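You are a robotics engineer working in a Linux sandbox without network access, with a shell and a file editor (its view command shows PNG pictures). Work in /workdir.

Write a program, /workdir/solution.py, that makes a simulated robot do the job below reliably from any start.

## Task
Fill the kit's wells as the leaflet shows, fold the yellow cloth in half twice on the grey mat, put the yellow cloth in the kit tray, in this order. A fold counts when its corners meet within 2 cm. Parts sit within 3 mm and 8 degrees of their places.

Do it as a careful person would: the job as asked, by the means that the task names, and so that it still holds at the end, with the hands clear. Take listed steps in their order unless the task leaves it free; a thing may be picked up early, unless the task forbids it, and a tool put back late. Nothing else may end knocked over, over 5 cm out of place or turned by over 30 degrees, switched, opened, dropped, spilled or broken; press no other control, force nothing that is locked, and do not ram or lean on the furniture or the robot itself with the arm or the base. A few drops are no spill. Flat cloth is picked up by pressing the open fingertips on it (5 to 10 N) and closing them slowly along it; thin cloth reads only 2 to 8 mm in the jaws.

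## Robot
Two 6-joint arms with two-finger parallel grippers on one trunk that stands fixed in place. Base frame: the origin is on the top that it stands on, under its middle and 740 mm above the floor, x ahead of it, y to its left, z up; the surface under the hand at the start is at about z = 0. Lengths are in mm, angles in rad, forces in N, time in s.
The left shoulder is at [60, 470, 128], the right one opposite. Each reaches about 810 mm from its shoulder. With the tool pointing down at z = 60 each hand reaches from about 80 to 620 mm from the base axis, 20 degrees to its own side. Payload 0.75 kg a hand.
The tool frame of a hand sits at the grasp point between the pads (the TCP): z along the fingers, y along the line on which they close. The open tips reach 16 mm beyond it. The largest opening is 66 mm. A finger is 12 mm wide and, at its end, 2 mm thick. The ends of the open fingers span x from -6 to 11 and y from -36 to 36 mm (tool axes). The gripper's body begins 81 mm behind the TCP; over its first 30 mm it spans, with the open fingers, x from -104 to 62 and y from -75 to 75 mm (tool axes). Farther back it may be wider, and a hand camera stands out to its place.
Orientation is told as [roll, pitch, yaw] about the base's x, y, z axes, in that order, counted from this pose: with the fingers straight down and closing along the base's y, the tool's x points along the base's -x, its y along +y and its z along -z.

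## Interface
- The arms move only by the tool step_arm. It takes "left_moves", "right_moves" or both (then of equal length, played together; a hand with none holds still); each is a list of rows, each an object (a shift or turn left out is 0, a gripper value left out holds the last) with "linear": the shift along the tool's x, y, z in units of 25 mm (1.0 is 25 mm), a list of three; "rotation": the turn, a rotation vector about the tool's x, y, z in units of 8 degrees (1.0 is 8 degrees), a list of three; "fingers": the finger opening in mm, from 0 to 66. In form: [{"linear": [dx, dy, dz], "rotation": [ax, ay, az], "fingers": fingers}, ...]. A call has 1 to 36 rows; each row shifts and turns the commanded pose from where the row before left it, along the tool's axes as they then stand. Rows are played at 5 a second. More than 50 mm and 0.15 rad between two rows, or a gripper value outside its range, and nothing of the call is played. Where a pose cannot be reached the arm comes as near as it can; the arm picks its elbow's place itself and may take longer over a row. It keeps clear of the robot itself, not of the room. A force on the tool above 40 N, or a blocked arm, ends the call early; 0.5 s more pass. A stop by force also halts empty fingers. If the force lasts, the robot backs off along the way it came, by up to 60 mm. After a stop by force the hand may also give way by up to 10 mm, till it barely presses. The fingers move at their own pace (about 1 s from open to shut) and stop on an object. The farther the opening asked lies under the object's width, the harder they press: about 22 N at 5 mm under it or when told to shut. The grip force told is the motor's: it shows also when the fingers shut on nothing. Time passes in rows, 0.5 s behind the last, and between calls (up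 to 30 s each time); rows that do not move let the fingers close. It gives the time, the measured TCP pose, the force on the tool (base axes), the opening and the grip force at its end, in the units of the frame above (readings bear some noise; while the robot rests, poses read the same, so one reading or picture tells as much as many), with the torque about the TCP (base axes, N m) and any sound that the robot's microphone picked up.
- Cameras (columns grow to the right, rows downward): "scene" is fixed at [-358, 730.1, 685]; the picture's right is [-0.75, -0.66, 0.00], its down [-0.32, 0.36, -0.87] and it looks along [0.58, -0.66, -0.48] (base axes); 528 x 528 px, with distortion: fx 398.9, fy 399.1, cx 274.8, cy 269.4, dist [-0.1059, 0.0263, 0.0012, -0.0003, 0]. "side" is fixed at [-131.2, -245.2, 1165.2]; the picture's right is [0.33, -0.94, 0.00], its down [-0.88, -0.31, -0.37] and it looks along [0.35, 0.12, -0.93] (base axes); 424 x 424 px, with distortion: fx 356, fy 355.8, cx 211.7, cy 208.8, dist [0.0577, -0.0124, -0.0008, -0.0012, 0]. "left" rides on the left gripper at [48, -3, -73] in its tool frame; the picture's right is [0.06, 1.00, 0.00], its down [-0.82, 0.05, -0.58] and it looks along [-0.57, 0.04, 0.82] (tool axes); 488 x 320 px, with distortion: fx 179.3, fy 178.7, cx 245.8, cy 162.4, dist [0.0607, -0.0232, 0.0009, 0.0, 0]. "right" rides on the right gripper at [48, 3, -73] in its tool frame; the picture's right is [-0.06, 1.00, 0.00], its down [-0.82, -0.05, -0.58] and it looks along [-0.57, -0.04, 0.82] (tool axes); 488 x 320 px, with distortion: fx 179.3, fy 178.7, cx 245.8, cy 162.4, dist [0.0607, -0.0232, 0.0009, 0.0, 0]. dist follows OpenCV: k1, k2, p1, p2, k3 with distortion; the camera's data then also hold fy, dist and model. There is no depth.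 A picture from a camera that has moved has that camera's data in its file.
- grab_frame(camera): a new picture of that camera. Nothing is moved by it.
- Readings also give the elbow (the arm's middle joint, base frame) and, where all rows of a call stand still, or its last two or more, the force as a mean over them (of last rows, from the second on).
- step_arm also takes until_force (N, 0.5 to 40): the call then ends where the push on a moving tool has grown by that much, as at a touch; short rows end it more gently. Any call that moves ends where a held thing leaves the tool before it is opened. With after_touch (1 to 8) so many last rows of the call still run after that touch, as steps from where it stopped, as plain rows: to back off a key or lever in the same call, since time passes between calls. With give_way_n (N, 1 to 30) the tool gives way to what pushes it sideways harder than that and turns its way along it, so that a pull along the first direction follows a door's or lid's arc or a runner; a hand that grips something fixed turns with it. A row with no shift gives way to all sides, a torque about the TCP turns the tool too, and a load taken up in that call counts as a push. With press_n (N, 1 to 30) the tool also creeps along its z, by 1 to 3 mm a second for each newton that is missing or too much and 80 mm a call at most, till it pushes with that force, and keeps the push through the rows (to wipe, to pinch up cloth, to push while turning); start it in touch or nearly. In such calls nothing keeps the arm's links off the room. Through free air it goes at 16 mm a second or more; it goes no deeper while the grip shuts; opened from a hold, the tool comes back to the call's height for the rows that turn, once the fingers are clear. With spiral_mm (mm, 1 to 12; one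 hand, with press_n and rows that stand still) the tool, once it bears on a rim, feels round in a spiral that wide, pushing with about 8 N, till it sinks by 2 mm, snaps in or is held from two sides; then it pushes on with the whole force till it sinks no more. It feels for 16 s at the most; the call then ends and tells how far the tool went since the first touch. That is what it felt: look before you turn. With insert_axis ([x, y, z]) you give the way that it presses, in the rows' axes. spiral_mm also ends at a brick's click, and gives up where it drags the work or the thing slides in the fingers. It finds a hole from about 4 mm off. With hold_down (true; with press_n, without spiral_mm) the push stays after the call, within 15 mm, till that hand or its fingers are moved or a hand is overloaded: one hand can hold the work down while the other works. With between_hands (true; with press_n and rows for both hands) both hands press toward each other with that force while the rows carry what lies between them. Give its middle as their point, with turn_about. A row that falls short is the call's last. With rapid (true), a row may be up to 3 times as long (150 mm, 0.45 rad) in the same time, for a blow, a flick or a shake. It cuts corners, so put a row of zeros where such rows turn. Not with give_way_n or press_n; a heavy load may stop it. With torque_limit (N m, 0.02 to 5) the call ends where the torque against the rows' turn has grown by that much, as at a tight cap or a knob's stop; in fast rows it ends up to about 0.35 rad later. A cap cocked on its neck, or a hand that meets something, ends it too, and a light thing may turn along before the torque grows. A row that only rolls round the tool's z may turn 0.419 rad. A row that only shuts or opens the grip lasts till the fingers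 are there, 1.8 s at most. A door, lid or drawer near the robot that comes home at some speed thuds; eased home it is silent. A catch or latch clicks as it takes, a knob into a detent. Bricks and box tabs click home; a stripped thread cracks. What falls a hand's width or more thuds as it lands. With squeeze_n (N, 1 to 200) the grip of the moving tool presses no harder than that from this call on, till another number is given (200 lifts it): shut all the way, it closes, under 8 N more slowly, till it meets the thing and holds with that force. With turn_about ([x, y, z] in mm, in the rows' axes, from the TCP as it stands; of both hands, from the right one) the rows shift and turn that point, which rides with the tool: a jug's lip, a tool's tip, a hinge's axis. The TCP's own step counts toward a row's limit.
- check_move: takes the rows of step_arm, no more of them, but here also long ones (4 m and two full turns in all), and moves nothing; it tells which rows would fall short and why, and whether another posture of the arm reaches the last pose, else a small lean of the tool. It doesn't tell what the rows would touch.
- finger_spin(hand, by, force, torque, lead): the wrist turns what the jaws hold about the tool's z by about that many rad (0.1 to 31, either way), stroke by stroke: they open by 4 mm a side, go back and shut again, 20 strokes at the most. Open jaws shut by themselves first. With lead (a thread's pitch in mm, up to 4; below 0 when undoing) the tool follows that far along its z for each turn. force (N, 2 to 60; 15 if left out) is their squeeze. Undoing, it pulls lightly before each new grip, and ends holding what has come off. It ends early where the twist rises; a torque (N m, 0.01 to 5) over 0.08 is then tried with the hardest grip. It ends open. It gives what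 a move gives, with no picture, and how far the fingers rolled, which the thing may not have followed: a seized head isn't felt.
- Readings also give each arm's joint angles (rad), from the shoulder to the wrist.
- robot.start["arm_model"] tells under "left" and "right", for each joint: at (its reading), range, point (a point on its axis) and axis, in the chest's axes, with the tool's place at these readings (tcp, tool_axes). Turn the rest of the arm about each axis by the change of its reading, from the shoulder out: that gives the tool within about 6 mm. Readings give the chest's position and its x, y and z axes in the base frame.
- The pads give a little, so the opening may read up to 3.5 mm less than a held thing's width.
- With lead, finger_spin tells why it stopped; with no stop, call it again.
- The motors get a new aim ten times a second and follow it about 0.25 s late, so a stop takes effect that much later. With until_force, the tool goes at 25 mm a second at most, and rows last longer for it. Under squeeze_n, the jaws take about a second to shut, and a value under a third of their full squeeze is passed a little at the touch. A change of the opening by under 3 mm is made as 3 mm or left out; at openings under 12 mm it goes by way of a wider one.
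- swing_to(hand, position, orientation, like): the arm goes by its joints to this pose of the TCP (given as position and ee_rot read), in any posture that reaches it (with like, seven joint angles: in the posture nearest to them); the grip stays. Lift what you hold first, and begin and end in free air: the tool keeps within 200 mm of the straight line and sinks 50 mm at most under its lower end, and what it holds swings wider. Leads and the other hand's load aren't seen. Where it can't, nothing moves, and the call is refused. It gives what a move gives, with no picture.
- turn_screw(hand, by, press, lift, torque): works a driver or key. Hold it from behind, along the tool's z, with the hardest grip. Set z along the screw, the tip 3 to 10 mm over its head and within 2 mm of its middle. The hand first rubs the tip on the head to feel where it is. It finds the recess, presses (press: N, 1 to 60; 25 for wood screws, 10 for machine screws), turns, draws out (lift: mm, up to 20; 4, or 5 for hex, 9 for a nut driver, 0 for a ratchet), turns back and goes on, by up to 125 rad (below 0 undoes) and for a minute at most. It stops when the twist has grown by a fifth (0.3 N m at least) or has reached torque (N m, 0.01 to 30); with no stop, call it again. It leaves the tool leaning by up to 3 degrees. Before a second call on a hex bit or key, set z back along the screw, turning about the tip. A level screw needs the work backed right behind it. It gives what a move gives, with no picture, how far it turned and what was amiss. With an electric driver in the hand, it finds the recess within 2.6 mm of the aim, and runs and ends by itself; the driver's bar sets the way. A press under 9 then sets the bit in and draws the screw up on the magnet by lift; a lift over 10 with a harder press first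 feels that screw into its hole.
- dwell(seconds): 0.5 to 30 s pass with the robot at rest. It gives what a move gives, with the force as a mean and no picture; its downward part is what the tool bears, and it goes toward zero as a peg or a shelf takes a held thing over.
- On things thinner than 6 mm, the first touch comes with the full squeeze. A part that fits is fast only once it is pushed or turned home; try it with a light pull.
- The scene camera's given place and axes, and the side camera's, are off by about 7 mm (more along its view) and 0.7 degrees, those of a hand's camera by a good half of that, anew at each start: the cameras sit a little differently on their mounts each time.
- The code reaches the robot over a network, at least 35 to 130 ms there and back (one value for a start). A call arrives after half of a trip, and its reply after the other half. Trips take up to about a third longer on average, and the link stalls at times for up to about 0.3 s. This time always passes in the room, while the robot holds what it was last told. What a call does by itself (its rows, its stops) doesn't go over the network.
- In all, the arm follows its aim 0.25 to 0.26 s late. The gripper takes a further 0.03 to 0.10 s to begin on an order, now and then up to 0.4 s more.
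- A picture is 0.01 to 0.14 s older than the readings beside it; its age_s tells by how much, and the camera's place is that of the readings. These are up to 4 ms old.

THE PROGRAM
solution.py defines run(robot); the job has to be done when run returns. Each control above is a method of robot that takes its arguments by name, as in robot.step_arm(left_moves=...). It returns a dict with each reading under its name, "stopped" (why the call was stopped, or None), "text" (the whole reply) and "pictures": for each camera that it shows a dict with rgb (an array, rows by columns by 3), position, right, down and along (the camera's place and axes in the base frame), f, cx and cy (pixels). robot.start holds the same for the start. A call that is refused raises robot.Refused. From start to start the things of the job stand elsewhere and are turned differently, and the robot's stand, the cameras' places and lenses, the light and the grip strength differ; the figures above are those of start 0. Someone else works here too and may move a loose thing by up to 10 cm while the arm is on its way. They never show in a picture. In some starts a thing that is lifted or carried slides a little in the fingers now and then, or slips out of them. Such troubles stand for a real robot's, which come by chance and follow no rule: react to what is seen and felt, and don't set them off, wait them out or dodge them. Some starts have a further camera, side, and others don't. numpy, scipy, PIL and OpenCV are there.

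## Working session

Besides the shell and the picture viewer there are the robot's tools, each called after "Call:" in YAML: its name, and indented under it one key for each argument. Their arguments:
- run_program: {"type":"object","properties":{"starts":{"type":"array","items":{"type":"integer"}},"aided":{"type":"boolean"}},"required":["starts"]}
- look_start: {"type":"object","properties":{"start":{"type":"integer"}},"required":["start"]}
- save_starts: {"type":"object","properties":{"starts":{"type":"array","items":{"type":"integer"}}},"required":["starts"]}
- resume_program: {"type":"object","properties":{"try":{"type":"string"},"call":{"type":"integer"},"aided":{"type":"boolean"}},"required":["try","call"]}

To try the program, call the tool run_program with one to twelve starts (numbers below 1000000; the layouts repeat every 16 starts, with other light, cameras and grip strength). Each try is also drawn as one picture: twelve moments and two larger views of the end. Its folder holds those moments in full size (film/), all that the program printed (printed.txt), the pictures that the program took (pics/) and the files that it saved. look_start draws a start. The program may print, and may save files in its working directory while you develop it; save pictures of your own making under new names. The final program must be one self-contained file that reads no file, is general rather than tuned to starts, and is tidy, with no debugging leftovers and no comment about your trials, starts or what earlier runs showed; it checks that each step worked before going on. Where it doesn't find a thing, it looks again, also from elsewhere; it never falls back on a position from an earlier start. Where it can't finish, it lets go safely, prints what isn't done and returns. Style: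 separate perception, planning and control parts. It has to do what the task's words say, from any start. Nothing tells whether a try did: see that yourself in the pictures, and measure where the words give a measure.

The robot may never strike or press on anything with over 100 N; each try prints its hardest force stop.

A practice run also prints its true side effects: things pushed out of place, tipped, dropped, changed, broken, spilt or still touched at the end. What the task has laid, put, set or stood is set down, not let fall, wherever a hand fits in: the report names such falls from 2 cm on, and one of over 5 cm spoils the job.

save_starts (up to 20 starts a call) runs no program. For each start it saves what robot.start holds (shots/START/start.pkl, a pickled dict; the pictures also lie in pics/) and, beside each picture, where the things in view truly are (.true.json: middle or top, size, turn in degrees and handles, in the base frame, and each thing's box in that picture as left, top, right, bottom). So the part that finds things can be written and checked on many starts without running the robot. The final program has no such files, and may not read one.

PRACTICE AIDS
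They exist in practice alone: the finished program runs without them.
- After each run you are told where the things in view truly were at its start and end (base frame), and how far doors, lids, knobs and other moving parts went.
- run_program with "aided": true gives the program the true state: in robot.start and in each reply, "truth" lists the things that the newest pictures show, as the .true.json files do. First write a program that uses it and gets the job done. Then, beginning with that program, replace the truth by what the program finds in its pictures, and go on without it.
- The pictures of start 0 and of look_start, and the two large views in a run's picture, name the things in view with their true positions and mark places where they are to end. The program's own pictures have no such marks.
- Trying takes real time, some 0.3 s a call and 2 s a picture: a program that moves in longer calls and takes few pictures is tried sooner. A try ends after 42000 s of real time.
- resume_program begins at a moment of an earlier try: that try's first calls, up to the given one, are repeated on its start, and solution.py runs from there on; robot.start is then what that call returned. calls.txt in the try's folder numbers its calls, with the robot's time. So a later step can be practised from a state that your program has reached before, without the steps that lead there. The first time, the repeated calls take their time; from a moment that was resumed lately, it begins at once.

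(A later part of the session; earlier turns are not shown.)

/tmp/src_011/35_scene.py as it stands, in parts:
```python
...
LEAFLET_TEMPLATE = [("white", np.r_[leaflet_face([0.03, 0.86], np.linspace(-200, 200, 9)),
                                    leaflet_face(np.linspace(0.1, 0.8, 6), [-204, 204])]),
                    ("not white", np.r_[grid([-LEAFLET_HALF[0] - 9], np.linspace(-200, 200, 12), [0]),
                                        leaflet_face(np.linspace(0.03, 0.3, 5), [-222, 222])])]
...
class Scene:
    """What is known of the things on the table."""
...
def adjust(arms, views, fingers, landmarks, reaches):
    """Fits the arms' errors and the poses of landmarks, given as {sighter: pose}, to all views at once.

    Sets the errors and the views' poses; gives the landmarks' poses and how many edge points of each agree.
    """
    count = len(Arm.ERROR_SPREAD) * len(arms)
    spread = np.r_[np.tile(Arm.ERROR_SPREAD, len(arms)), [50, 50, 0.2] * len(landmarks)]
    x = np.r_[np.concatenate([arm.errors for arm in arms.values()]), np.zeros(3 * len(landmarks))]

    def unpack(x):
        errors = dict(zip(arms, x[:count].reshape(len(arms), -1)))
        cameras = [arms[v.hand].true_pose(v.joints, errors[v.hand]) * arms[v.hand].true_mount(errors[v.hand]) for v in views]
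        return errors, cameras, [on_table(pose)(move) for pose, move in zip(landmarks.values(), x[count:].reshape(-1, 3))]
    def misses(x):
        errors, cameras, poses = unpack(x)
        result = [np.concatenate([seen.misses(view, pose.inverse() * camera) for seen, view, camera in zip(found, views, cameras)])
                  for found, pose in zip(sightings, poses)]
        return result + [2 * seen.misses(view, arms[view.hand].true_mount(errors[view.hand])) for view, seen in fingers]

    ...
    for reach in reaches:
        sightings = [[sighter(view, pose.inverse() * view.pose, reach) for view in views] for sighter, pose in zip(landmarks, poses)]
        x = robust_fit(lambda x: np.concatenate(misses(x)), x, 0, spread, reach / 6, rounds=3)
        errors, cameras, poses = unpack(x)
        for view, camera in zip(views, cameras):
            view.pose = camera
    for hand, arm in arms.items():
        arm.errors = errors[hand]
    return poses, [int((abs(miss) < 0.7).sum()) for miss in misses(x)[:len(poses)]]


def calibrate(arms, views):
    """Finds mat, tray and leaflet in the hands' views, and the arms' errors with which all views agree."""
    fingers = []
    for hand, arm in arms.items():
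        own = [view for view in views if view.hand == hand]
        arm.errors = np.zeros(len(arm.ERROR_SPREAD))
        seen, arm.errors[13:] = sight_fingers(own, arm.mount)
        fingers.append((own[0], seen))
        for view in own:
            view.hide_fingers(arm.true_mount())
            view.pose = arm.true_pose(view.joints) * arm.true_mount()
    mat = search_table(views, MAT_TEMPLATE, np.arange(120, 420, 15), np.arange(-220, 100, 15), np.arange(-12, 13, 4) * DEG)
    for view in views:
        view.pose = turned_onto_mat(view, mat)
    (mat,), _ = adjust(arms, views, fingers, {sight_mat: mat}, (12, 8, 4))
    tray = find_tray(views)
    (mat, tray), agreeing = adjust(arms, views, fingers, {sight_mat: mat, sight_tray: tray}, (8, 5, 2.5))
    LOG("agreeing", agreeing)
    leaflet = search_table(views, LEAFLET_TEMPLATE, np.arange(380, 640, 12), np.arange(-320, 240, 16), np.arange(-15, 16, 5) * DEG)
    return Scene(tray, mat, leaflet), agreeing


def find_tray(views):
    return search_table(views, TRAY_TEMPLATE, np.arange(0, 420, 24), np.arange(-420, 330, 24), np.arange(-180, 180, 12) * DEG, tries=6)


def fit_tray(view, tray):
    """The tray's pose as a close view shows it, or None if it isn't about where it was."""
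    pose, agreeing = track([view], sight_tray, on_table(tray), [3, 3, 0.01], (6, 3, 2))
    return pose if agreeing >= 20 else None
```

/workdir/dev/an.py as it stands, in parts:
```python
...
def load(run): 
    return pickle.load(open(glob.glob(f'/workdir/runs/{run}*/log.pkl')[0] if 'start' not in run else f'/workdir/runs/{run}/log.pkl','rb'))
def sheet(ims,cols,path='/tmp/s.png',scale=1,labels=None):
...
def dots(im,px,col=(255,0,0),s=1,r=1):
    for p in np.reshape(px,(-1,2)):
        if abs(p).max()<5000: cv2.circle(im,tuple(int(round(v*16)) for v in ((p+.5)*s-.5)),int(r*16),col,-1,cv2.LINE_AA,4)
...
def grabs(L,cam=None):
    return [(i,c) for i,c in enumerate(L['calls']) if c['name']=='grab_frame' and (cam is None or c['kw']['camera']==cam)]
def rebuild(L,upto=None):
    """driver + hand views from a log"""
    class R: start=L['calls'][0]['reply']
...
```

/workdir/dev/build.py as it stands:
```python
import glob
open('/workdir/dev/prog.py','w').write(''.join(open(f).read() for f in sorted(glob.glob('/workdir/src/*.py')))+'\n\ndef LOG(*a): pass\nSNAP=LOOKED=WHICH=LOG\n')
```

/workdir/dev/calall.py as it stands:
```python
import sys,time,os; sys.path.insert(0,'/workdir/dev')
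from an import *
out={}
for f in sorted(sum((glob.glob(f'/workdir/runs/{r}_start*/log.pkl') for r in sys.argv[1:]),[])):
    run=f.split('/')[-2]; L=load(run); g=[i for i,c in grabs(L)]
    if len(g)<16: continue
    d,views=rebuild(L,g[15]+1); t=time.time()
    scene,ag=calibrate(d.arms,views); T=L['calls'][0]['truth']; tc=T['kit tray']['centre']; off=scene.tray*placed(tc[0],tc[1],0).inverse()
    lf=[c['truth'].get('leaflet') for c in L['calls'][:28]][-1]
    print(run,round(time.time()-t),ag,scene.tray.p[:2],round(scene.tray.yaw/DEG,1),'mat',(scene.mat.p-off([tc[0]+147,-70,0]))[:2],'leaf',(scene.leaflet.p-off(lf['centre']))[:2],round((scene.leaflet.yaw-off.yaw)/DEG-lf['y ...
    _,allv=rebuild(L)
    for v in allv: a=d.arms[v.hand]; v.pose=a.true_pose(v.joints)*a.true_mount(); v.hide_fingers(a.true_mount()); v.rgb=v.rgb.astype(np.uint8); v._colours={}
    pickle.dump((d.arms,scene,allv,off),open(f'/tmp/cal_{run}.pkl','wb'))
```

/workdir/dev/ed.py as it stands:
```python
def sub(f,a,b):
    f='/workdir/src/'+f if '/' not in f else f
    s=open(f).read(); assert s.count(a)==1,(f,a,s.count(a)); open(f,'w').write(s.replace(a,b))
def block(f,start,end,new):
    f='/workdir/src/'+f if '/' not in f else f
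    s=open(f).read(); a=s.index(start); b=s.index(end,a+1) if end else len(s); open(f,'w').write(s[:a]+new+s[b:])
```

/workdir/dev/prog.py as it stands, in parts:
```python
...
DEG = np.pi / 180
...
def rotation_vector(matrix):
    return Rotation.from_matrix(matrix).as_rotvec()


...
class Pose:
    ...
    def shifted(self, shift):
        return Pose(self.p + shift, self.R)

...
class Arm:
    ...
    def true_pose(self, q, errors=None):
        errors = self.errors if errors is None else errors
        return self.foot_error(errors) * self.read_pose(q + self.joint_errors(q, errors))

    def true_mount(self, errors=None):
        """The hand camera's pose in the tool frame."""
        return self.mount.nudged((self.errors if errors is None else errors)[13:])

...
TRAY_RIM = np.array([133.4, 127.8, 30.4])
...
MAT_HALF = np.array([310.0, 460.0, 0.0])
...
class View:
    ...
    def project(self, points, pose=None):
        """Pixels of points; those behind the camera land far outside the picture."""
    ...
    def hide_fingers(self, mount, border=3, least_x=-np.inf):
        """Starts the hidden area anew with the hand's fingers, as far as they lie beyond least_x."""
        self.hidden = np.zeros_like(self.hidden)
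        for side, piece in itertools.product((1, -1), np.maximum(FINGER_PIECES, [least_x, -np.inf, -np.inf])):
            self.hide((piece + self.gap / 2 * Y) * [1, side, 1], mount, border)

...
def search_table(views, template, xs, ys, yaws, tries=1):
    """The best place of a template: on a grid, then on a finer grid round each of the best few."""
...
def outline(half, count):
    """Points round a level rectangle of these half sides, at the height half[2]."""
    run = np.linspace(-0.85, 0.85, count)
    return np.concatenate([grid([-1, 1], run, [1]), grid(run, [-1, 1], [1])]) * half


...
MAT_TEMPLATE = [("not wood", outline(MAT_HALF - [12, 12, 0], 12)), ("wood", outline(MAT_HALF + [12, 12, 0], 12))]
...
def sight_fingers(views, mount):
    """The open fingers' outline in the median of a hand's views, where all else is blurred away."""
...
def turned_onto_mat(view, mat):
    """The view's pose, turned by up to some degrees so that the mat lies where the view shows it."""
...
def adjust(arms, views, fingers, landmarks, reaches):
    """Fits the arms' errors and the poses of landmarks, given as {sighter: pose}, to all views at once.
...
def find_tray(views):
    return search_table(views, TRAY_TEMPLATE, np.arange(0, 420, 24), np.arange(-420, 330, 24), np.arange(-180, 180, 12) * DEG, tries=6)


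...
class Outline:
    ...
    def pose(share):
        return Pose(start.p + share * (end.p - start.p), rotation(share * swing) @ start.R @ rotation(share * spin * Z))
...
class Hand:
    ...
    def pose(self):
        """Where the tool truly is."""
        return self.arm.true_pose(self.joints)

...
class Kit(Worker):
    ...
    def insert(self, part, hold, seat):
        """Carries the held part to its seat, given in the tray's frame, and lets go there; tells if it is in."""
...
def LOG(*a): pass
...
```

```bash
cd /workdir; cat src/50_paths.py; cat dev/f2.py dev/plans.py dev/orth.py dev/snaps.py
```

```text
# ======================================================================================
# Planning: paths
# ======================================================================================

def between(arm, start, end):
    """A function that gives the poses on the straight way from start (0) to end (1), and the turn on it.

    The tool spins about its own axis the way round that the wrist allows.
    """
    swing = np.cross(start.R[:, 2], end.R[:, 2])
    swing = unit(swing) * np.arctan2(norm(swing), start.R[:, 2] @ end.R[:, 2])
    spin = rotation_vector((rotation(swing) @ start.R).T @ end.R)[2]
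    first, last = arm.joints(start), arm.joints(end)
    allowed = (last[5] - first[5]) - (last[0] - first[0])
    spin += 2 * np.pi * np.round((allowed - spin) / (2 * np.pi))

    def pose(share):
        return Pose(start.p + share * (end.p - start.p), rotation(share * swing) @ start.R @ rotation(share * spin * Z))
    return pose, np.hypot(norm(swing), spin)


def nearest_on_path(poses, point):
    """The pose on the lines through these poses that lies nearest to a point."""
    options = []
    for start, end in zip(poses, poses[1:]):
        line = end.p - start.p
        share = np.clip((point - start.p) @ line / max(line @ line, 1e-9), 0, 1)
        options.append(Pose(start.p + share * line, start.R @ rotation(share * rotation_vector(start.R.T @ end.R))))
    return min(options, key=lambda pose: norm(pose.p - point))


def joint_paths(arms, routes, speed):
    """Joint angles for each row of routes that are passed together, leg by leg, easing in and out."""
    count = max(len(route) for route in routes.values())
    routes = {name: route + route[-1:] * (count - len(route)) for name, route in routes.items()}
    legs, rows = [], []
    for index in range(count - 1):
        ways = {name: between(arms[name], *route[index:index + 2]) for name, route in routes.items()}
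        length = max(norm(route[index + 1].p - route[index].p) for route in routes.values())
        legs.append({name: way[0] for name, way in ways.items()})
        rows.append(max(length / min(speed / 5, 42), max(way[1] for way in ways.values()) / 0.12, 1e-6))
    ends = np.r_[0, np.cumsum(rows)]
    pace = np.ones(int(np.ceil(ends[-1])) + (ends[-1] > 1))
    pace[[0, -1]] = 0.5
    paths = {name: [] for name in routes}
    for time in np.cumsum(pace) / pace.sum() * ends[-1]:
        index = min(np.searchsorted(ends, time) - 1, count - 2)
        for name, path in paths.items():
            path.append(arms[name].joints(legs[index][name]((time - ends[index]) / rows[index])))
    return paths


# ======================================================================================
# Planning: keeping clear of things
# ======================================================================================

# The robot's own mast and arm feet: x, y, radius and height.
ROBOT_FOOTPRINTS = [(0, 0, 51, 42), (0, 0, 45, 120), (-18, 0, 38, 600), (60, 470, 108, 18), (60, -470, 108, 18),
                    (60, 470, 80, 200), (60, -470, 80, 200)]


def round_things(scene, points, margin, without):
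    """Upright cylinders, as x, y, radius and height, that make up the robot and the parts within a margin of the points."""
    discs = list(ROBOT_FOOTPRINTS)
    for part, pose in scene.parts.items():
        if part not in without:
            lean = norm(pose.R[:2, 2])
            for z in np.linspace(part.height, 0, 9):
                radius = max(part.radius_at(z - 8 * (z > 8)), 5)
                discs.append((*pose(z * Z)[:2], radius, pose(z * Z)[2] + lean * radius))
    discs = np.array(discs, float)
    outside = np.maximum(points.min(0)[:2] - discs[:, :2], discs[:, :2] - points.max(0)[:2]).max(1)
    return discs[(outside < discs[:, 2] + margin) & (points[:, 2].min() < discs[:, 3] + margin)]


def needed_lift(scene, points, margin, without=()):
    """How far each set of points has to rise to keep a margin from all on the table."""
    flat = points.reshape(-1, 3)
    top = np.full(len(flat), -float(margin))
    if scene.tray not in without:
        on_tray = (abs(scene.tray.inverse()(flat)[:, :2]) < TRAY_RIM[:2] + margin).all(1)
        top[on_tray] = TRAY_RIM[2]
    x, y, _ = abs(scene.leaflet.inverse()(flat)).T - (margin + 4)
    top = np.maximum(top, np.where((y < LEAFLET_HALF[1]) & (x < LEAFLET_HALF[0]), LEAFLET_HEIGHT * (1 - np.maximum(x, 0) / LEAFLET_HALF[0]), -margin))
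    for x, y, radius, height in round_things(scene, flat, margin, without):
        near = (flat[:, 0] - x) ** 2 + (flat[:, 1] - y) ** 2 < (radius + margin) ** 2
        top[near] = np.maximum(top[near], height)
    return np.maximum(top + margin - flat[:, 2], 0).reshape(points.shape[:-1]).max(-1)


def room_for(scene, points, without=(), most=16.0):
    """The margin, from 0 to most, that each set of points keeps from all on the table; 0 too if it dips into the table."""
    flat = points.reshape(-1, 3)
    z = flat[:, 2]
    room = np.where(z < 0, 0, most)
    if scene.tray not in without:
        x, y, _ = local = scene.tray.inverse()(flat).T
        in_bay = np.min([TRAY_INSIDE[0] + x, FOAM_FRONT - x, TRAY_INSIDE[1] - abs(y)], 0) * (z > TRAY_FLOOR)
        room = np.minimum(room, np.maximum((abs(local.T) - TRAY_RIM).max(1), in_bay))
    x, y, _ = abs(scene.leaflet.inverse()(flat)).T - 4
    slope = LEAFLET_HEIGHT / LEAFLET_HALF[0]
    room = np.minimum(room, np.max([y - LEAFLET_HALF[1], z - LEAFLET_HEIGHT, (z - LEAFLET_HEIGHT + slope * x) / np.hypot(1, slope)], 0))
    for x, y, radius, height in round_things(scene, flat, most, without):
        room = np.minimum(room, np.maximum(np.hypot(flat[:, 0] - x, flat[:, 1] - y) - radius, z - height))
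    return np.maximum(room, 0).reshape(points.shape[:-1]).min(-1)


def room_beside(other, surfaces, most=16.0):
    """The same for the margin of each of an arm's surfaces from the other arm's, both as they are and as the robot takes them."""
    distances = [cKDTree(other[kind]).query(surfaces[..., kind, :, :], distance_upper_bound=most + 15)[0].min(-1) for kind in (0, 1)]
    return np.clip(np.min(distances, 0) - 14, 0, most)


def route_over(arm, scene, start, end, body, margin, without=(), via=None):
    """Poses from above start to above end, as low as the points of body, in the tool frame, can pass."""
    way, turn = between(arm, start, end)
    shares = np.linspace(0, 1, 3 + int(max(norm(end.p - start.p), 100 * turn) / 15))
    bend = np.zeros(3) if via is None else via
    poses = [way(share).shifted(np.sin(np.pi * share) * bend) for share in shares]
    lifts = needed_lift(scene, np.array([pose(body) for pose in poses]), margin, without)
    heights = np.array([pose.p[2] for pose in poses]) + lifts
    apart = np.maximum(abs(np.arange(len(poses))[:, None] - np.arange(len(poses))) - 2, 0)
    heights = (heights - 18 * apart).max(1)
    return [Pose(at_height(pose.p, z), pose.R) for pose, z in zip(poses, heights)]


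def lowest_route(arm, scene, start, end, body, margin, without=()):
    """Of the straight route and some bent ones within reach, the one that stays lowest."""
    aside = unit(np.cross(end.p - start.p, Z))
    routes = [route_over(arm, scene, start, end, body, margin, without, bend * aside) for bend in (0, 25, -25, 50, -50, 85, -85)]

    def cost(route):
        points = np.array([pose.p for pose in route])
        beyond_reach = min(arm.margin(arm.joints(pose)) for pose in route) < 0
        return 1e3 * beyond_reach + points[:, 2].max() + points[:, 2].mean() + 0.1 * norm(np.diff(points, axis=0)).sum()
    return min(routes, key=cost)


def swing_rows(arm, postures):
    """Joint angles for each row of a swing that takes the joints evenly from each posture to the next."""
    rows = []
    for start, end in zip(postures, postures[1:]):
        poses = [arm.read_pose(q) for q in np.linspace(start, end, 13)]
        steps = [first.inverse() * second for first, second in zip(poses, poses[1:])]
        count = 12 * max(max(norm(step.p) / 42, norm(rotation_vector(step.R)) / 0.12) for step in steps)
        rows += list(np.linspace(start, end, int(count) + 2)[1:])
    return rows


def free_swing(arm, scene, start, end, body, other):
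    """The rows of a swing from one posture to another, by way of higher and drawn-back poses if room needs that."""
    def retreat(q, rise, back, ahead):
        pose = arm.true_pose(q)
        return arm.within_reach(arm.joints(pose.shifted(rise * Z + ahead * X + back * unit((arm.shoulder - pose.p) * [1, 1, 0]))))

    def room(rows):
        surfaces = np.array([arm.surfaces(q, body) for q in rows])
        return np.min([room_for(scene, surfaces[:, 0]), room_beside(other, surfaces), surfaces[:, 0, :, 2].min(1) - 30], 0).min()

    enough, best = min(room([start, end]), 14) - 1, (-np.inf, None)
    for first, last in sorted(itertools.product([(0, 0, 0), (70, 0, 0), (70, 90, 0), (160, 0, 0), (160, 160, 0), (60, 40, 120)], repeat=2), key=np.sum):
        rows = swing_rows(arm, [start] + [retreat(q, *way) for q, way in ((start, first), (end, last)) if any(way)] + [end])
        best = max(best, (room(rows), rows), key=lambda option: option[0])
        if best[0] >= enough:
            break
    if best[0] < min(enough, 3):
        raise Hindered("there is no clear way for a hand")
    return best[1]


# ======================================================================================
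# Planning: grasps
# ======================================================================================

YAWS = np.arange(-180, 180, 15) * DEG


def open_gap(part):
    return min(2 * part.radius_at(part.grip_height) + 20, FULL_GAP)


def release_gap(part):
    return max(2 * part.radius_at(part.grip_height), 2 * part.radii[-1]) + 9


def merits(arm, scene, poses, gap, without):
    """How good each tool pose is, by its room and by the arm's ease there and above it; very low if impossible."""
    room = room_for(scene, np.array([pose(hand_points(gap)) for pose in poses]), without)
    joints = np.array([arm.joints(pose) for pose in poses])
    ease = np.array([min(arm.margin(q), arm.margin(arm.joints(pose.shifted(70 * Z)))) for q, pose in zip(joints, poses)])
    return room + 12 * np.minimum(ease, 0.35) - 1e3 * ((room < 2) | (ease < 0.03)), joints


def plan_transfer(arm, scene, part):
    """The best tool pose to grasp a standing part with, and the part's pose in its well that goes with it."""
    standing, best = scene.parts[part], (-500, None, None)
    for pitch in np.array([0, -12, 12, -25, -38, -50]) * DEG:
        grasps = [tool_pose(standing(part.grip_height * Z), yaw, pitch) * Pose(-PAD) for yaw in YAWS]
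        seats = [scene.tray * part.well * placed(0, 0, yaw) for yaw in YAWS]
        hold = tool_pose(part.grip_height * Z, 0, pitch) * Pose(-PAD)
        picking, from_joints = merits(arm, scene, grasps, open_gap(part), [part])
        placing, to_joints = merits(arm, scene, [seat * hold for seat in seats], release_gap(part), [part, scene.tray])
        merit = picking[:, None] + placing - 2 * abs(from_joints[:, 5:] - to_joints[:, 5]) - 10 * abs(pitch) - 0.5 * abs(to_joints[:, 5])
        pick, place = np.unravel_index(merit.argmax(), merit.shape)
        if merit[pick, place] > best[0]:
            best = merit[pick, place], grasps[pick], seats[place]
    if best[1] is None:
        raise Unfinished(f"the hand can't get at the {part.name}")
    return best[1:]


# Spots from which views take in all the table that the right hand works on.
SEARCH_SPOTS = np.array([(380, -380, 0), (320, -60, 0), (150, -220, 0), (260, 120, 0), (330, -540, 0), (520, -330, 0)], float)


def lookouts(arm, spot):
    """Two tool poses from which the hand's camera sees a spot of the table from different sides."""
    outward, chosen = bearing(spot - arm.shoulder), []
    for turn in (-35 * DEG, 35 * DEG):
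        options = [tool_pose(at_height(spot - back * heading(outward + turn * share), 215), outward + turn * share, pitch * DEG)
                   for back, pitch, share in ((30, 5, 1), (90, -10, 1), (160, -25, 0.6), (260, -35, 0.3))]
        chosen += [pose for pose in options if arm.margin(arm.joints(pose)) > 0.08 and norm((pose.p - arm.shoulder)[:2]) > 200][:1]
    return chosen
"""bench: corner-holding second fold and transfer"""
from cl import *
def zig_stops(edge,spots,laid,depth,out,flip,h):
    L=296; hang=L-depth; F=L/2-depth; stops={}
    for n,y in spots.items():
        s=y-np.sign(y); inner=edge.R[:,0]
        st=[Stop(edge([(depth-out)/2,y,0]),inner),Stop(edge([depth,s,40]),inner)]
        if flip:
            st+=[Stop(laid([x,-s,z]),-laid.R[:,0]) for x,z in((L/2+12,F+5),(L/2,F+5),(depth+55,60),(depth+18,18),(depth,h))]
        else:
            st+=[Stop(edge([depth+20,s,hang+20]),inner)]
            st+=[Stop(laid([x,s,z]),laid.R[:,0]) for x,z in((-25,hang+20),(-5,hang-12),(L/2+15,F+5),(depth+55,60),(depth+18,18),(depth,h))]
        stops[n]=st
    return stops
def fold2(r,c,depth,out,flip,inset=18,force=6,h=9,trim=0):
    d,g=c.driver,c.grips
    tips=c.outline.quad(Y); edge,half=line_across(tips[0],tips[3]); r.say('quad',ints(tips))
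    spots={'left':half-inset,'right':inset-half} if inset<30 else {'right':half-inset}
    for x,y,a in ((240,50,45),(240,90,45),(240,50,30)) if inset<30 else ((205,20,90),(215,35,60)):
        laid=placed(x,y,a*DEG)*(placed(74,0,np.pi) if flip else placed(-74,0,0))
        sw=plan_sweeps(c.arms,c.scene,zig_stops(edge,spots,laid,depth,out,flip,h),depth+out,20)
        if sw: break
    else: r.say('no plan'); return False
    r.say('FOLD2',laid.p,round(merit_of(sw)),{n:[ints(p.R[:,2]*100) for p in (s.poses[0],s.poses[-1])] for n,s in sw.items()})
    if not c.take(sw,0.7,0.8,1,force): return False
    W=placed(0,0,0); N=tuple(sw); P.SNAP('f2 pinch',W,N)
    g.carry(sw,1,2,speed=60); P.SNAP('f2 lift',W,N)
    if not flip: g.carry(sw,2,4,speed=130); P.SNAP('f2 hang',W,N)
    g.carry(sw,2 if flip else 4,-3,speed=100); P.SNAP('f2 apex',W,N)
    C=r.off(r.corners()); free=C[np.argsort(C[:,2])[:2]].mean(0); want=laid([0,-half if flip else half,0])
    shift=(free-want)*[1,1,0]+trim*laid.R[:,0]; r.say('shift',shift)
    for s in sw.values(): s.poses[-3:]=[p.shifted(shift) for p in s.poses[-3:]]
    g.carry(sw,-3,speed=70); g.land(sw); P.SNAP('f2 land',W,N)
    P_.gap=depth+out; g.open_out(sw); P_.gap=40
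    c.look(laid([74,0,0]),90); c.way=laid.R[:,0]*(-1 if flip else 1); return stack(r,'RESULT2')<45
def stow(r,c,depth,out,along,force=6,right=True,h=8,tray=True):
    """along: distance of the pinch from the corners, along the end edge (0: diagonal)"""
    d,g,scene=c.driver,c.grips,c.scene
    tips=c.outline.quad(getattr(c,'way',Y)); r.say('quad',ints(tips))
    edge,half=line_across(tips[0],tips[3]) if right else line_across(tips[2],tips[1]); sg=1 if right else -1
    y=sg*(half-along); inner=edge.R[:,0]; hang=148-depth+(74-along)*0.5
    laid=(scene.tray*placed(-32,-20*sg,0) if tray else placed(205,30,0))*placed(0,-sg*(74-depth),sg*np.pi/2); laid=laid.shifted(TRAY_FLOOR*tray*Z)
    st=[Stop(edge([(depth-out)/2,y,0]),inner),Stop(edge([depth,y,40]),inner),Stop(edge([depth+20,y,hang+25]),inner)]
    if tray: st+=[Stop(p,laid.R[:,0]) for p in (scene.tray([40,195,245]),laid([hang+45,y,215]))]
    st+=[Stop(laid([x,y,z]),laid.R[:,0]) for x,z in((hang+40,hang+25),(hang+20,hang-12),(70,42),(0,h))]
    sw=plan_sweeps(c.arms,scene,{'right':st},depth+out,20)
    if not sw: r.say('no plan'); return False
    if not c.take(sw,0.7,1.0,1,force): return False
    W=placed(0,0,0); R=('right',); P.SNAP('st pinch',W,R)
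    g.carry(sw,1,2,speed=60); P.SNAP('st lift',W,R); g.carry(sw,2,3); P.SNAP('st hang',W,R)
    g.carry(sw,3,speed=100); g.land(sw); P.SNAP('st land',W,R)
    P_.gap=depth+out; g.open_out(sw); P_.gap=40
    c.look(scene.tray([-40,0,0]),50,'right') if tray else c.look(np.array([200,30,0]),90)
    stack(r,'RESULT3'); return True
RUN=int(re.search(r'(\d+)_start',os.getcwd()).group(1)) if 'start' in os.getcwd() else 0
import sys; sys.path.insert(0,'/workdir/dev')
from an import *
import time,resource
# usage: plans.py index RUN... : what flatten would plan at the given look of each run
P.LOG=lambda *a: print('   ',*[str(x).replace('array','') for x in a])
def looks(run):
    L,sc,vs=calibrated(run); off=L['keep']['off']
    for tag,a,b in L['keep']['looks']: yield tag,[v for v in vs if a<=v.index<b],off(np.array(L['calls'][b-1]['truth']['yellow cloth']['own_corners'])),sc,L['keep']['arms']
if __name__=='__main__':
  for run in sys.argv[2:]:
    ls=list(looks(run))
    for k in map(int,sys.argv[1].split(',')):
        if k>=len(ls): continue
        tag,vs,C,sc,arms=ls[k]; sq=place_for_square(sc); o=Outline(vs,sc,sq.p,400,2); t=time.time()
        def which(c):
            d=norm((C-c.tip)[:,:2]); return f'c{d.argmin()}@{d.min():.0f} m{c.merit:.2f}'
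        s,sk,st=o.shape(X,210)
        P.WHICH=which; print(run[4:],k,round(o.area/900),sq.p[:2],s.round(),round(sk/DEG,1),round(st,1),[(which(a),which(b),s) for a,b,s in edge_options(o,[])[:1]])
        next(opening_moves(arms,sc,o,sq,[]),None)
        print('    t',round(time.time()-t,1),'MB',resource.getrusage(0).ru_maxrss//1024)
import sys; sys.path.insert(0,'/workdir/dev')
from an import *
def top(views,mid,half,cell,z=4):
    ax=np.arange(half,-half,-cell); G=grid(mid[0]+ax,mid[1]+ax,[z]); acc=np.zeros((len(G),3)); W=np.zeros(len(G))
    for v in views:
        px=v.project(G); c,seen=v.lookup(v.rgb,px); d=G-v.pose.p
        w=seen*(abs(d[:,2])/norm(d)**2*400)**30; acc+=c*w[:,None]; W+=w
    return (acc/np.maximum(W,1e-60)[:,None]).reshape(len(ax),len(ax),3).astype(np.uint8).copy()
def tops(run,pat,half=175,cell=1.0):
    L,sc,vs=calibrated(run); off=L['keep']['off']
    for tag,a,b in L['keep'].get('looks',[]):
        if __import__('re').search(pat,tag):
            t=L['calls'][b-1]['truth']['yellow cloth']; C=off(np.array(t['own_corners'])); mid=off(np.array(t['centre']))
            im=top([v for v in vs if a<=v.index<b],mid,half,cell)
            for k,c in enumerate(C):
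                p=((mid+half-c)[[1,0]]/cell).astype(int); cv2.circle(im,tuple(p),3,(255,0,0),1); cv2.putText(im,f'{k}:{c[2]:.0f}',tuple(p+[5,5]),0,0.36,(200,0,0),1)
            yield im,f"{run[9:]} {tag} {b} {t['lies_open']} t{t['top_z']:.0f}"
if __name__=='__main__':
    r=[x for run in sys.argv[5:] for x in tops(run,sys.argv[1],float(sys.argv[3]),float(sys.argv[4]))]
    sheet([x[0] for x in r],int(sys.argv[2]),labels=[x[1] for x in r])
import sys; sys.path.insert(0,'/workdir/dev')
from an import *
# usage: snaps.py pattern cols RUN...
ims=[];lab=[]
for run in sys.argv[3:]:
    L=load(run)
    for tag,a,b in sorted(L['keep'].get('snaps',[])+L['keep'].get('looks',[]),key=lambda t:t[1]):
        if __import__('re').search(sys.argv[1],tag):
            for c in L['calls'][a:b]:
                if c['name']=='grab_frame' and c['kw']['camera'] in('left','right'):
                    ims.append(np.asarray(c['reply']['pictures'][c['kw']['camera']]['rgb'])[:260,50:440]); lab.append(f"{run[9:]} {tag} {c['kw']['camera'][0]}")
sheet(ims,int(sys.argv[2]),labels=lab)
```

```bash
cd /workdir; cat dev/an.py; python3 dev/build.py; time python3 dev/calall.py 025 2>&1 | tail -12; ls runs | tail -30; df -h /workdir | tail -1
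```

```text
import sys,pickle,glob
sys.path.insert(0,'/workdir/dev')
import numpy as np, cv2
from prog import *
import prog as P
np.set_printoptions(precision=1,suppress=True,linewidth=200)
def load(run): 
    return pickle.load(open(glob.glob(f'/workdir/runs/{run}*/log.pkl')[0] if 'start' not in run else f'/workdir/runs/{run}/log.pkl','rb'))
def sheet(ims,cols,path='/tmp/s.png',scale=1,labels=None):
    ims=[np.clip(i,0,255).astype(np.uint8) for i in ims]
    ims=[np.dstack([i]*3) if i.ndim==2 else i for i in ims]
    if scale!=1: ims=[cv2.resize(i,None,fx=scale,fy=scale,interpolation=cv2.INTER_CUBIC if scale>1 else cv2.INTER_AREA) for i in ims]
    h=max(i.shape[0] for i in ims); w=max(i.shape[1] for i in ims); rows=-(-len(ims)//cols)
    S=np.zeros((rows*h,cols*w,3),np.uint8)
    for k,i in enumerate(ims):
        i=i.copy()
        if labels: cv2.putText(i,str(labels[k]),(3,14),0,0.45,(255,0,255),1)
        S[k//cols*h:k//cols*h+i.shape[0],k%cols*w:k%cols*w+i.shape[1]]=i
    cv2.imwrite(path,S[...,::-1])
def dots(im,px,col=(255,0,0),s=1,r=1):
    for p in np.reshape(px,(-1,2)):
        if abs(p).max()<5000: cv2.circle(im,tuple(int(round(v*16)) for v in ((p+.5)*s-.5)),int(r*16),col,-1,cv2.LINE_AA,4)
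def big(v,s): return cv2.resize(np.clip(v.rgb,0,255).astype(np.uint8),None,fx=s,fy=s,interpolation=cv2.INTER_CUBIC)
def grabs(L,cam=None):
    return [(i,c) for i,c in enumerate(L['calls']) if c['name']=='grab_frame' and (cam is None or c['kw']['camera']==cam)]
def rebuild(L,upto=None):
    """driver + hand views from a log"""
    class R: start=L['calls'][0]['reply']
    d=Driver(R()); views=[]; mounts={'left':[],'right':[]}
    for i,c in enumerate(L['calls'][:upto]):
        if c['name']=='grab_frame':
            cam=c['kw']['camera']; v=View(c['reply']['pictures'][cam]); v.index=i; v.truth=c['truth']
            if cam in d.hands:
                h=d.hands[cam]; v.hand=cam; v.gap=h.gap; mounts[cam].append(h.read.inverse()*v.read_pose); views.append(v)
        elif 'left_position' in c['reply']: d.take(c['reply'])
    for n,a in d.arms.items():
        if mounts[n]: a.mount=Pose(np.mean([m.p for m in mounts[n]],0),Rotation.from_matrix([m.R for m in mounts[n]]).mean().as_matrix())
    for v in views: a=d.arms[v.hand]; v.joints=a.read_joints(v.read_pose*a.mount.inverse())
    return d,views
def calibrated(run):
    """log, scene, all hand views with calibrated poses"""
    L=load(run); d,views=rebuild(L); arms=L['keep']['arms']
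    for v in views:
        a=arms[v.hand]; v.joints=a.read_joints(v.read_pose*a.mount.inverse()); v.pose=a.true_pose(v.joints)*a.true_mount(); v.hide_fingers(a.true_mount())
    return L,L['keep']['scene'],views
025_start56 10 [329, 2110] [  73.6 -219.5] 0.0 mat [-0.4 -0.8] leaf [ 0.2 -1. ] 0.5
025_start57 11 [381, 2427] [ 119.5 -217.6] -0.2 mat [ 0.  -1.2] leaf [-0.  -0.9] 1.0
025_start58 9 [372, 2127] [ 125.3 -219.6] -0.4 mat [ 0.4 -0.7] leaf [ 1.8 -2.8] -0.3
025_start59 10 [351, 2296] [ 125.1 -220.7] -0.3 mat [ 0.3 -0.5] leaf [0.1 0.9] 0.3
025_start60 10 [326, 1533] [ 144.2 -220.7] -2.0 mat [-34.7   0.4] leaf [-32.6   4.6] 1.1
025_start61 15 [386, 2201] [ 131.4 -219.1] 0.2 mat [-0.6 -0.3] leaf [ 0.9 -0.8] 0.3
025_start62 10 [352, 2362] [ 120.9 -220.2] -0.7 mat [-0.2 -0.9] leaf [ 0.9 -2. ] 0.7
025_start63 10 [358, 2184] [ 124.9 -217.9] -0.2 mat [ 0.4 -0.2] leaf [0.8 0.1] -0.4
025_start64 13 [394, 2186] [ 124.1 -219.7] 0.4 mat [-0.1 -0.5] leaf [1.2 0.2] 0.3
019_start42
019_start43
020_start20
021_start20
022_start20
023_start20
024_start44
024_start45
024_start46
024_start47
024_start48
024_start49
024_start50
024_start51
024_start52
024_start53
024_start54
024_start55
025_start56
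025_start57
025_start58
025_start59
025_start60
025_start61
025_start62
025_start63
025_start64
026_start20
027_start21
028_start62
/dev/vda        252G  7.9G   74G  10% /
real	1m43.495s
user	1m38.174s
sys	0m2.717s
```

```bash
cd /workdir; cat > /tmp/c60.py <<'E'
import sys; sys.path.insert(0,'/workdir/dev')
from an import *
L=load('025_start60'); g=[i for i,c in grabs(L)]
d,views=rebuild(L,g[15]+1); arms=d.arms
print(L['calls'][0]['truth']['kit tray'])
fingers=[]
for hand,arm in arms.items():
    own=[v for v in views if v.hand==hand]
    seen,arm.errors[13:]=sight_fingers(own,arm.mount); fingers.append((own[0],seen))
    for v in own: v.hide_fingers(arm.true_mount()); v.pose=arm.true_pose(v.joints)*arm.true_mount()
mat = search_table(views, MAT_TEMPLATE, np.arange(120, 420, 15), np.arange(-220, 100, 15), np.arange(-12, 13, 4) * DEG)
print(mat.p,mat.yaw/DEG)
for v in views:
    p=turned_onto_mat(v,mat); print(v.hand,rotation_vector(p.R@v.pose.R.T)/DEG); v.pose=p
(mat,),ag=adjust(arms,views,fingers,{sight_mat:mat},(12,8,4)); print(mat.p,ag)
for a in arms.values(): print(a.errors[:8]/DEG,a.errors[8:11],a.errors[13:16])
tray=find_tray(views); print(tray.p,tray.yaw/DEG)
ims=[]
for v in views:
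    im=v.rgb.copy().astype(np.uint8); dots(im,v.project(mat(outline(MAT_HALF,40)))); dots(im,v.project(tray(outline(TRAY_RIM,20))),(0,255,0)); ims.append(im)
sheet(ims,4,scale=0.8)
E
python3 /tmp/c60.py
```

```text
{'name': 'kit tray', 'centre': [125.0, -220.0, 15.0], 'size': [256.0, 268.0, 30.0], 'yaw': -90.0, 'tilt': 0, 'foot_top_z': [0.0, 30.0]}
[214.5 -76.8   0. ] -1.3999999999999995
left [0.  0.6 1. ]
right [ 4.5  4.  -3.5]
left [0.7 2.9 0.6]
right [ 3.3  5.3 -1.3]
left [-0.5  1.   1. ]
right [4.  1.3 1.3]
left [0. 0. 0.]
right [ 1.  1. -0.]
left [-3.  -0.1  1. ]
right [0.8 2.5 1.1]
left [2.  0.3 1.7]
right [3.  1.  3.5]
left [ 0.  -1.  -0.5]
right [-0.6 -0.6 -1.1]
left [-2. -2. -4.]
right [ 1.3  6.  -1. ]
[259.8 -75.4   0. ] [322]
[-3.3  0.7 -0.5  4.  -2.6 -2.7 -0.   0.1] [-1.5  0.4 -0. ] [-2.  -1.5  3.5]
[-2.6  0.5 -1.   2.9 -1.9 -3.8  0.1 -0. ] [ 1.3 -0.4  0.6] [ 1.1  1.  -2. ]
[ 144. -216.    0.] -2.9999999999999973
```

View /tmp/s.png

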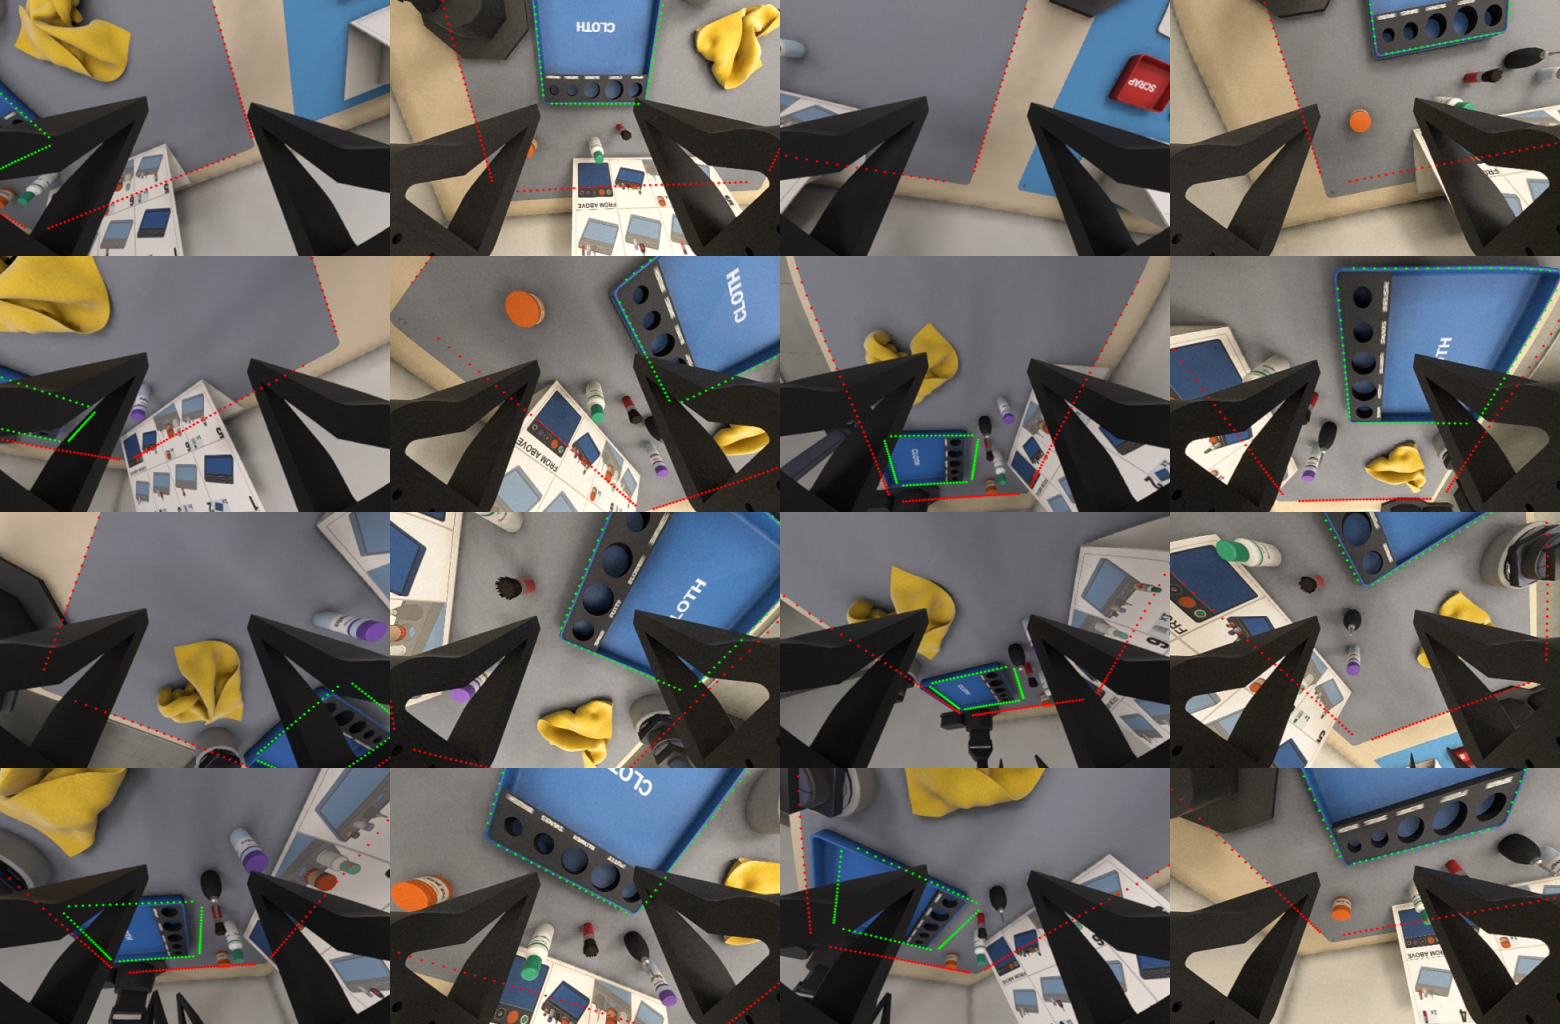

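```bash
cd /workdir; cat dev/ed.py; python3 - <<'E'
import sys; sys.path.insert(0,'dev')
from ed import *
f='src/35_scene.py'
sub(f,'''    Sets the errors and the views' poses; gives the landmarks' poses and how many edge points of each agree.
''','''    Sets the errors and the views' poses; gives the landmarks' poses and the share of their edge points that agree.
''')
sub(f,'''    return poses, [int((abs(miss) < 0.7).sum()) for miss in misses(x)[:len(poses)]]''',
'''    return poses, np.mean(abs(np.concatenate(misses(x)[:len(poses)])) < 0.7)''')
block(f,'def calibrate(arms, views):','def find_tray','''def calibrate(arms, views):
    """Finds mat, tray and leaflet in the hands' views, and the arms' errors with which all views agree; None if they never do."""
    fingers, mount_errors = [], {}
    for hand, arm in arms.items():
        own = [view for view in views if view.hand == hand]
        seen, mount_errors[hand] = sight_fingers(own, arm.mount)
        fingers.append((own[0], seen))
    for shift in (0, 35, -35, 70, -70):
        for hand, arm in arms.items():
            arm.errors = np.r_[np.zeros(13), mount_errors[hand]]
        for view in views:
            view.hide_fingers(arms[view.hand].true_mount())
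            view.pose = arms[view.hand].true_pose(view.joints) * arms[view.hand].true_mount()
        mat = search_table(views, MAT_TEMPLATE, np.arange(120, 420, 15), np.arange(-220, 100, 15), np.arange(-12, 13, 4) * DEG).shifted(shift * X)
        for view in views:
            view.pose = turned_onto_mat(view, mat)
        (mat,), _ = adjust(arms, views, fingers, {sight_mat: mat}, (12, 8, 4))
        (mat, tray), agreeing = adjust(arms, views, fingers, {sight_mat: mat, sight_tray: find_tray(views)}, (8, 5, 2.5))
        LOG("agreeing", shift, round(agreeing, 3))
        if agreeing > 0.9:
            return Scene(tray, mat, find_leaflet(views))
    return None


def find_leaflet(views):
    return search_table(views, LEAFLET_TEMPLATE, np.arange(380, 640, 12), np.arange(-320, 240, 16), np.arange(-15, 16, 5) * DEG)


''')
sub('dev/calall.py',"scene,ag=calibrate(d.arms,views);","P.LOG=print; scene=calibrate(d.arms,views); ag='';")
sub('dev/calall.py',"    _,allv=rebuild(L)","    continue\n    _,allv=rebuild(L)")
E
python3 dev/build.py; (python3 dev/calall.py 025 > /tmp/a.txt 2>&1 & python3 dev/calall.py 018 > /tmp/b.txt 2>&1; wait); cat /tmp/a.txt /tmp/b.txt
```

```text
def sub(f,a,b):
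    f='/workdir/src/'+f if '/' not in f else f
    s=open(f).read(); assert s.count(a)==1,(f,a,s.count(a)); open(f,'w').write(s.replace(a,b))
def block(f,start,end,new):
    f='/workdir/src/'+f if '/' not in f else f
    s=open(f).read(); a=s.index(start); b=s.index(end,a+1) if end else len(s); open(f,'w').write(s[:a]+new+s[b:])
agreeing 0 0.952
025_start56 12  [  73.6 -219.5] 0.0 mat [-0.4 -0.8] leaf [ 0.2 -1. ] 0.5
agreeing 0 0.945
025_start57 13  [ 119.5 -217.6] -0.2 mat [ 0.  -1.2] leaf [-0.  -0.9] 1.0
agreeing 0 0.916
025_start58 13  [ 125.3 -219.6] -0.4 mat [ 0.4 -0.7] leaf [ 1.8 -2.8] -0.3
agreeing 0 0.926
025_start59 13  [ 125.1 -220.7] -0.3 mat [ 0.3 -0.5] leaf [0.1 0.9] 0.3
agreeing 0 0.937
025_start60 11  [ 144.2 -220.7] -2.0 mat [-34.7   0.4] leaf [-32.6   4.6] 1.1
agreeing 0 0.912
025_start61 10  [ 131.4 -219.1] 0.2 mat [-0.6 -0.3] leaf [ 0.9 -0.8] 0.3
agreeing 0 0.936
025_start62 10  [ 120.9 -220.2] -0.7 mat [-0.2 -0.9] leaf [ 0.9 -2. ] 0.7
agreeing 0 0.924
025_start63 10  [ 124.9 -217.9] -0.2 mat [ 0.4 -0.2] leaf [0.8 0.1] -0.4
agreeing 0 0.917
025_start64 8  [ 124.1 -219.7] 0.4 mat [-0.1 -0.5] leaf [1.2 0.2] 0.3
agreeing 0 0.944
018_start32 12  [ 124.8 -220.1] 0.4 mat [ 0.6 -0.8] leaf [ 2.2 -0.5] 0.9
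agreeing 0 0.9
agreeing 35 0.899
agreeing -35 0.9
agreeing 70 0.913
Traceback (most recent call last):
  File "/workdir/dev/calall.py", line 8, in <module>
    P.LOG=print; scene=calibrate(d.arms,views); ag=''; T=L['calls'][0]['truth']; tc=T['kit tray']['centre']; off=scene.tray*placed(tc[0],tc[1],0).inverse()
                                                                                    ~^^^^^^^^^^^^
KeyError: 'kit tray'
```

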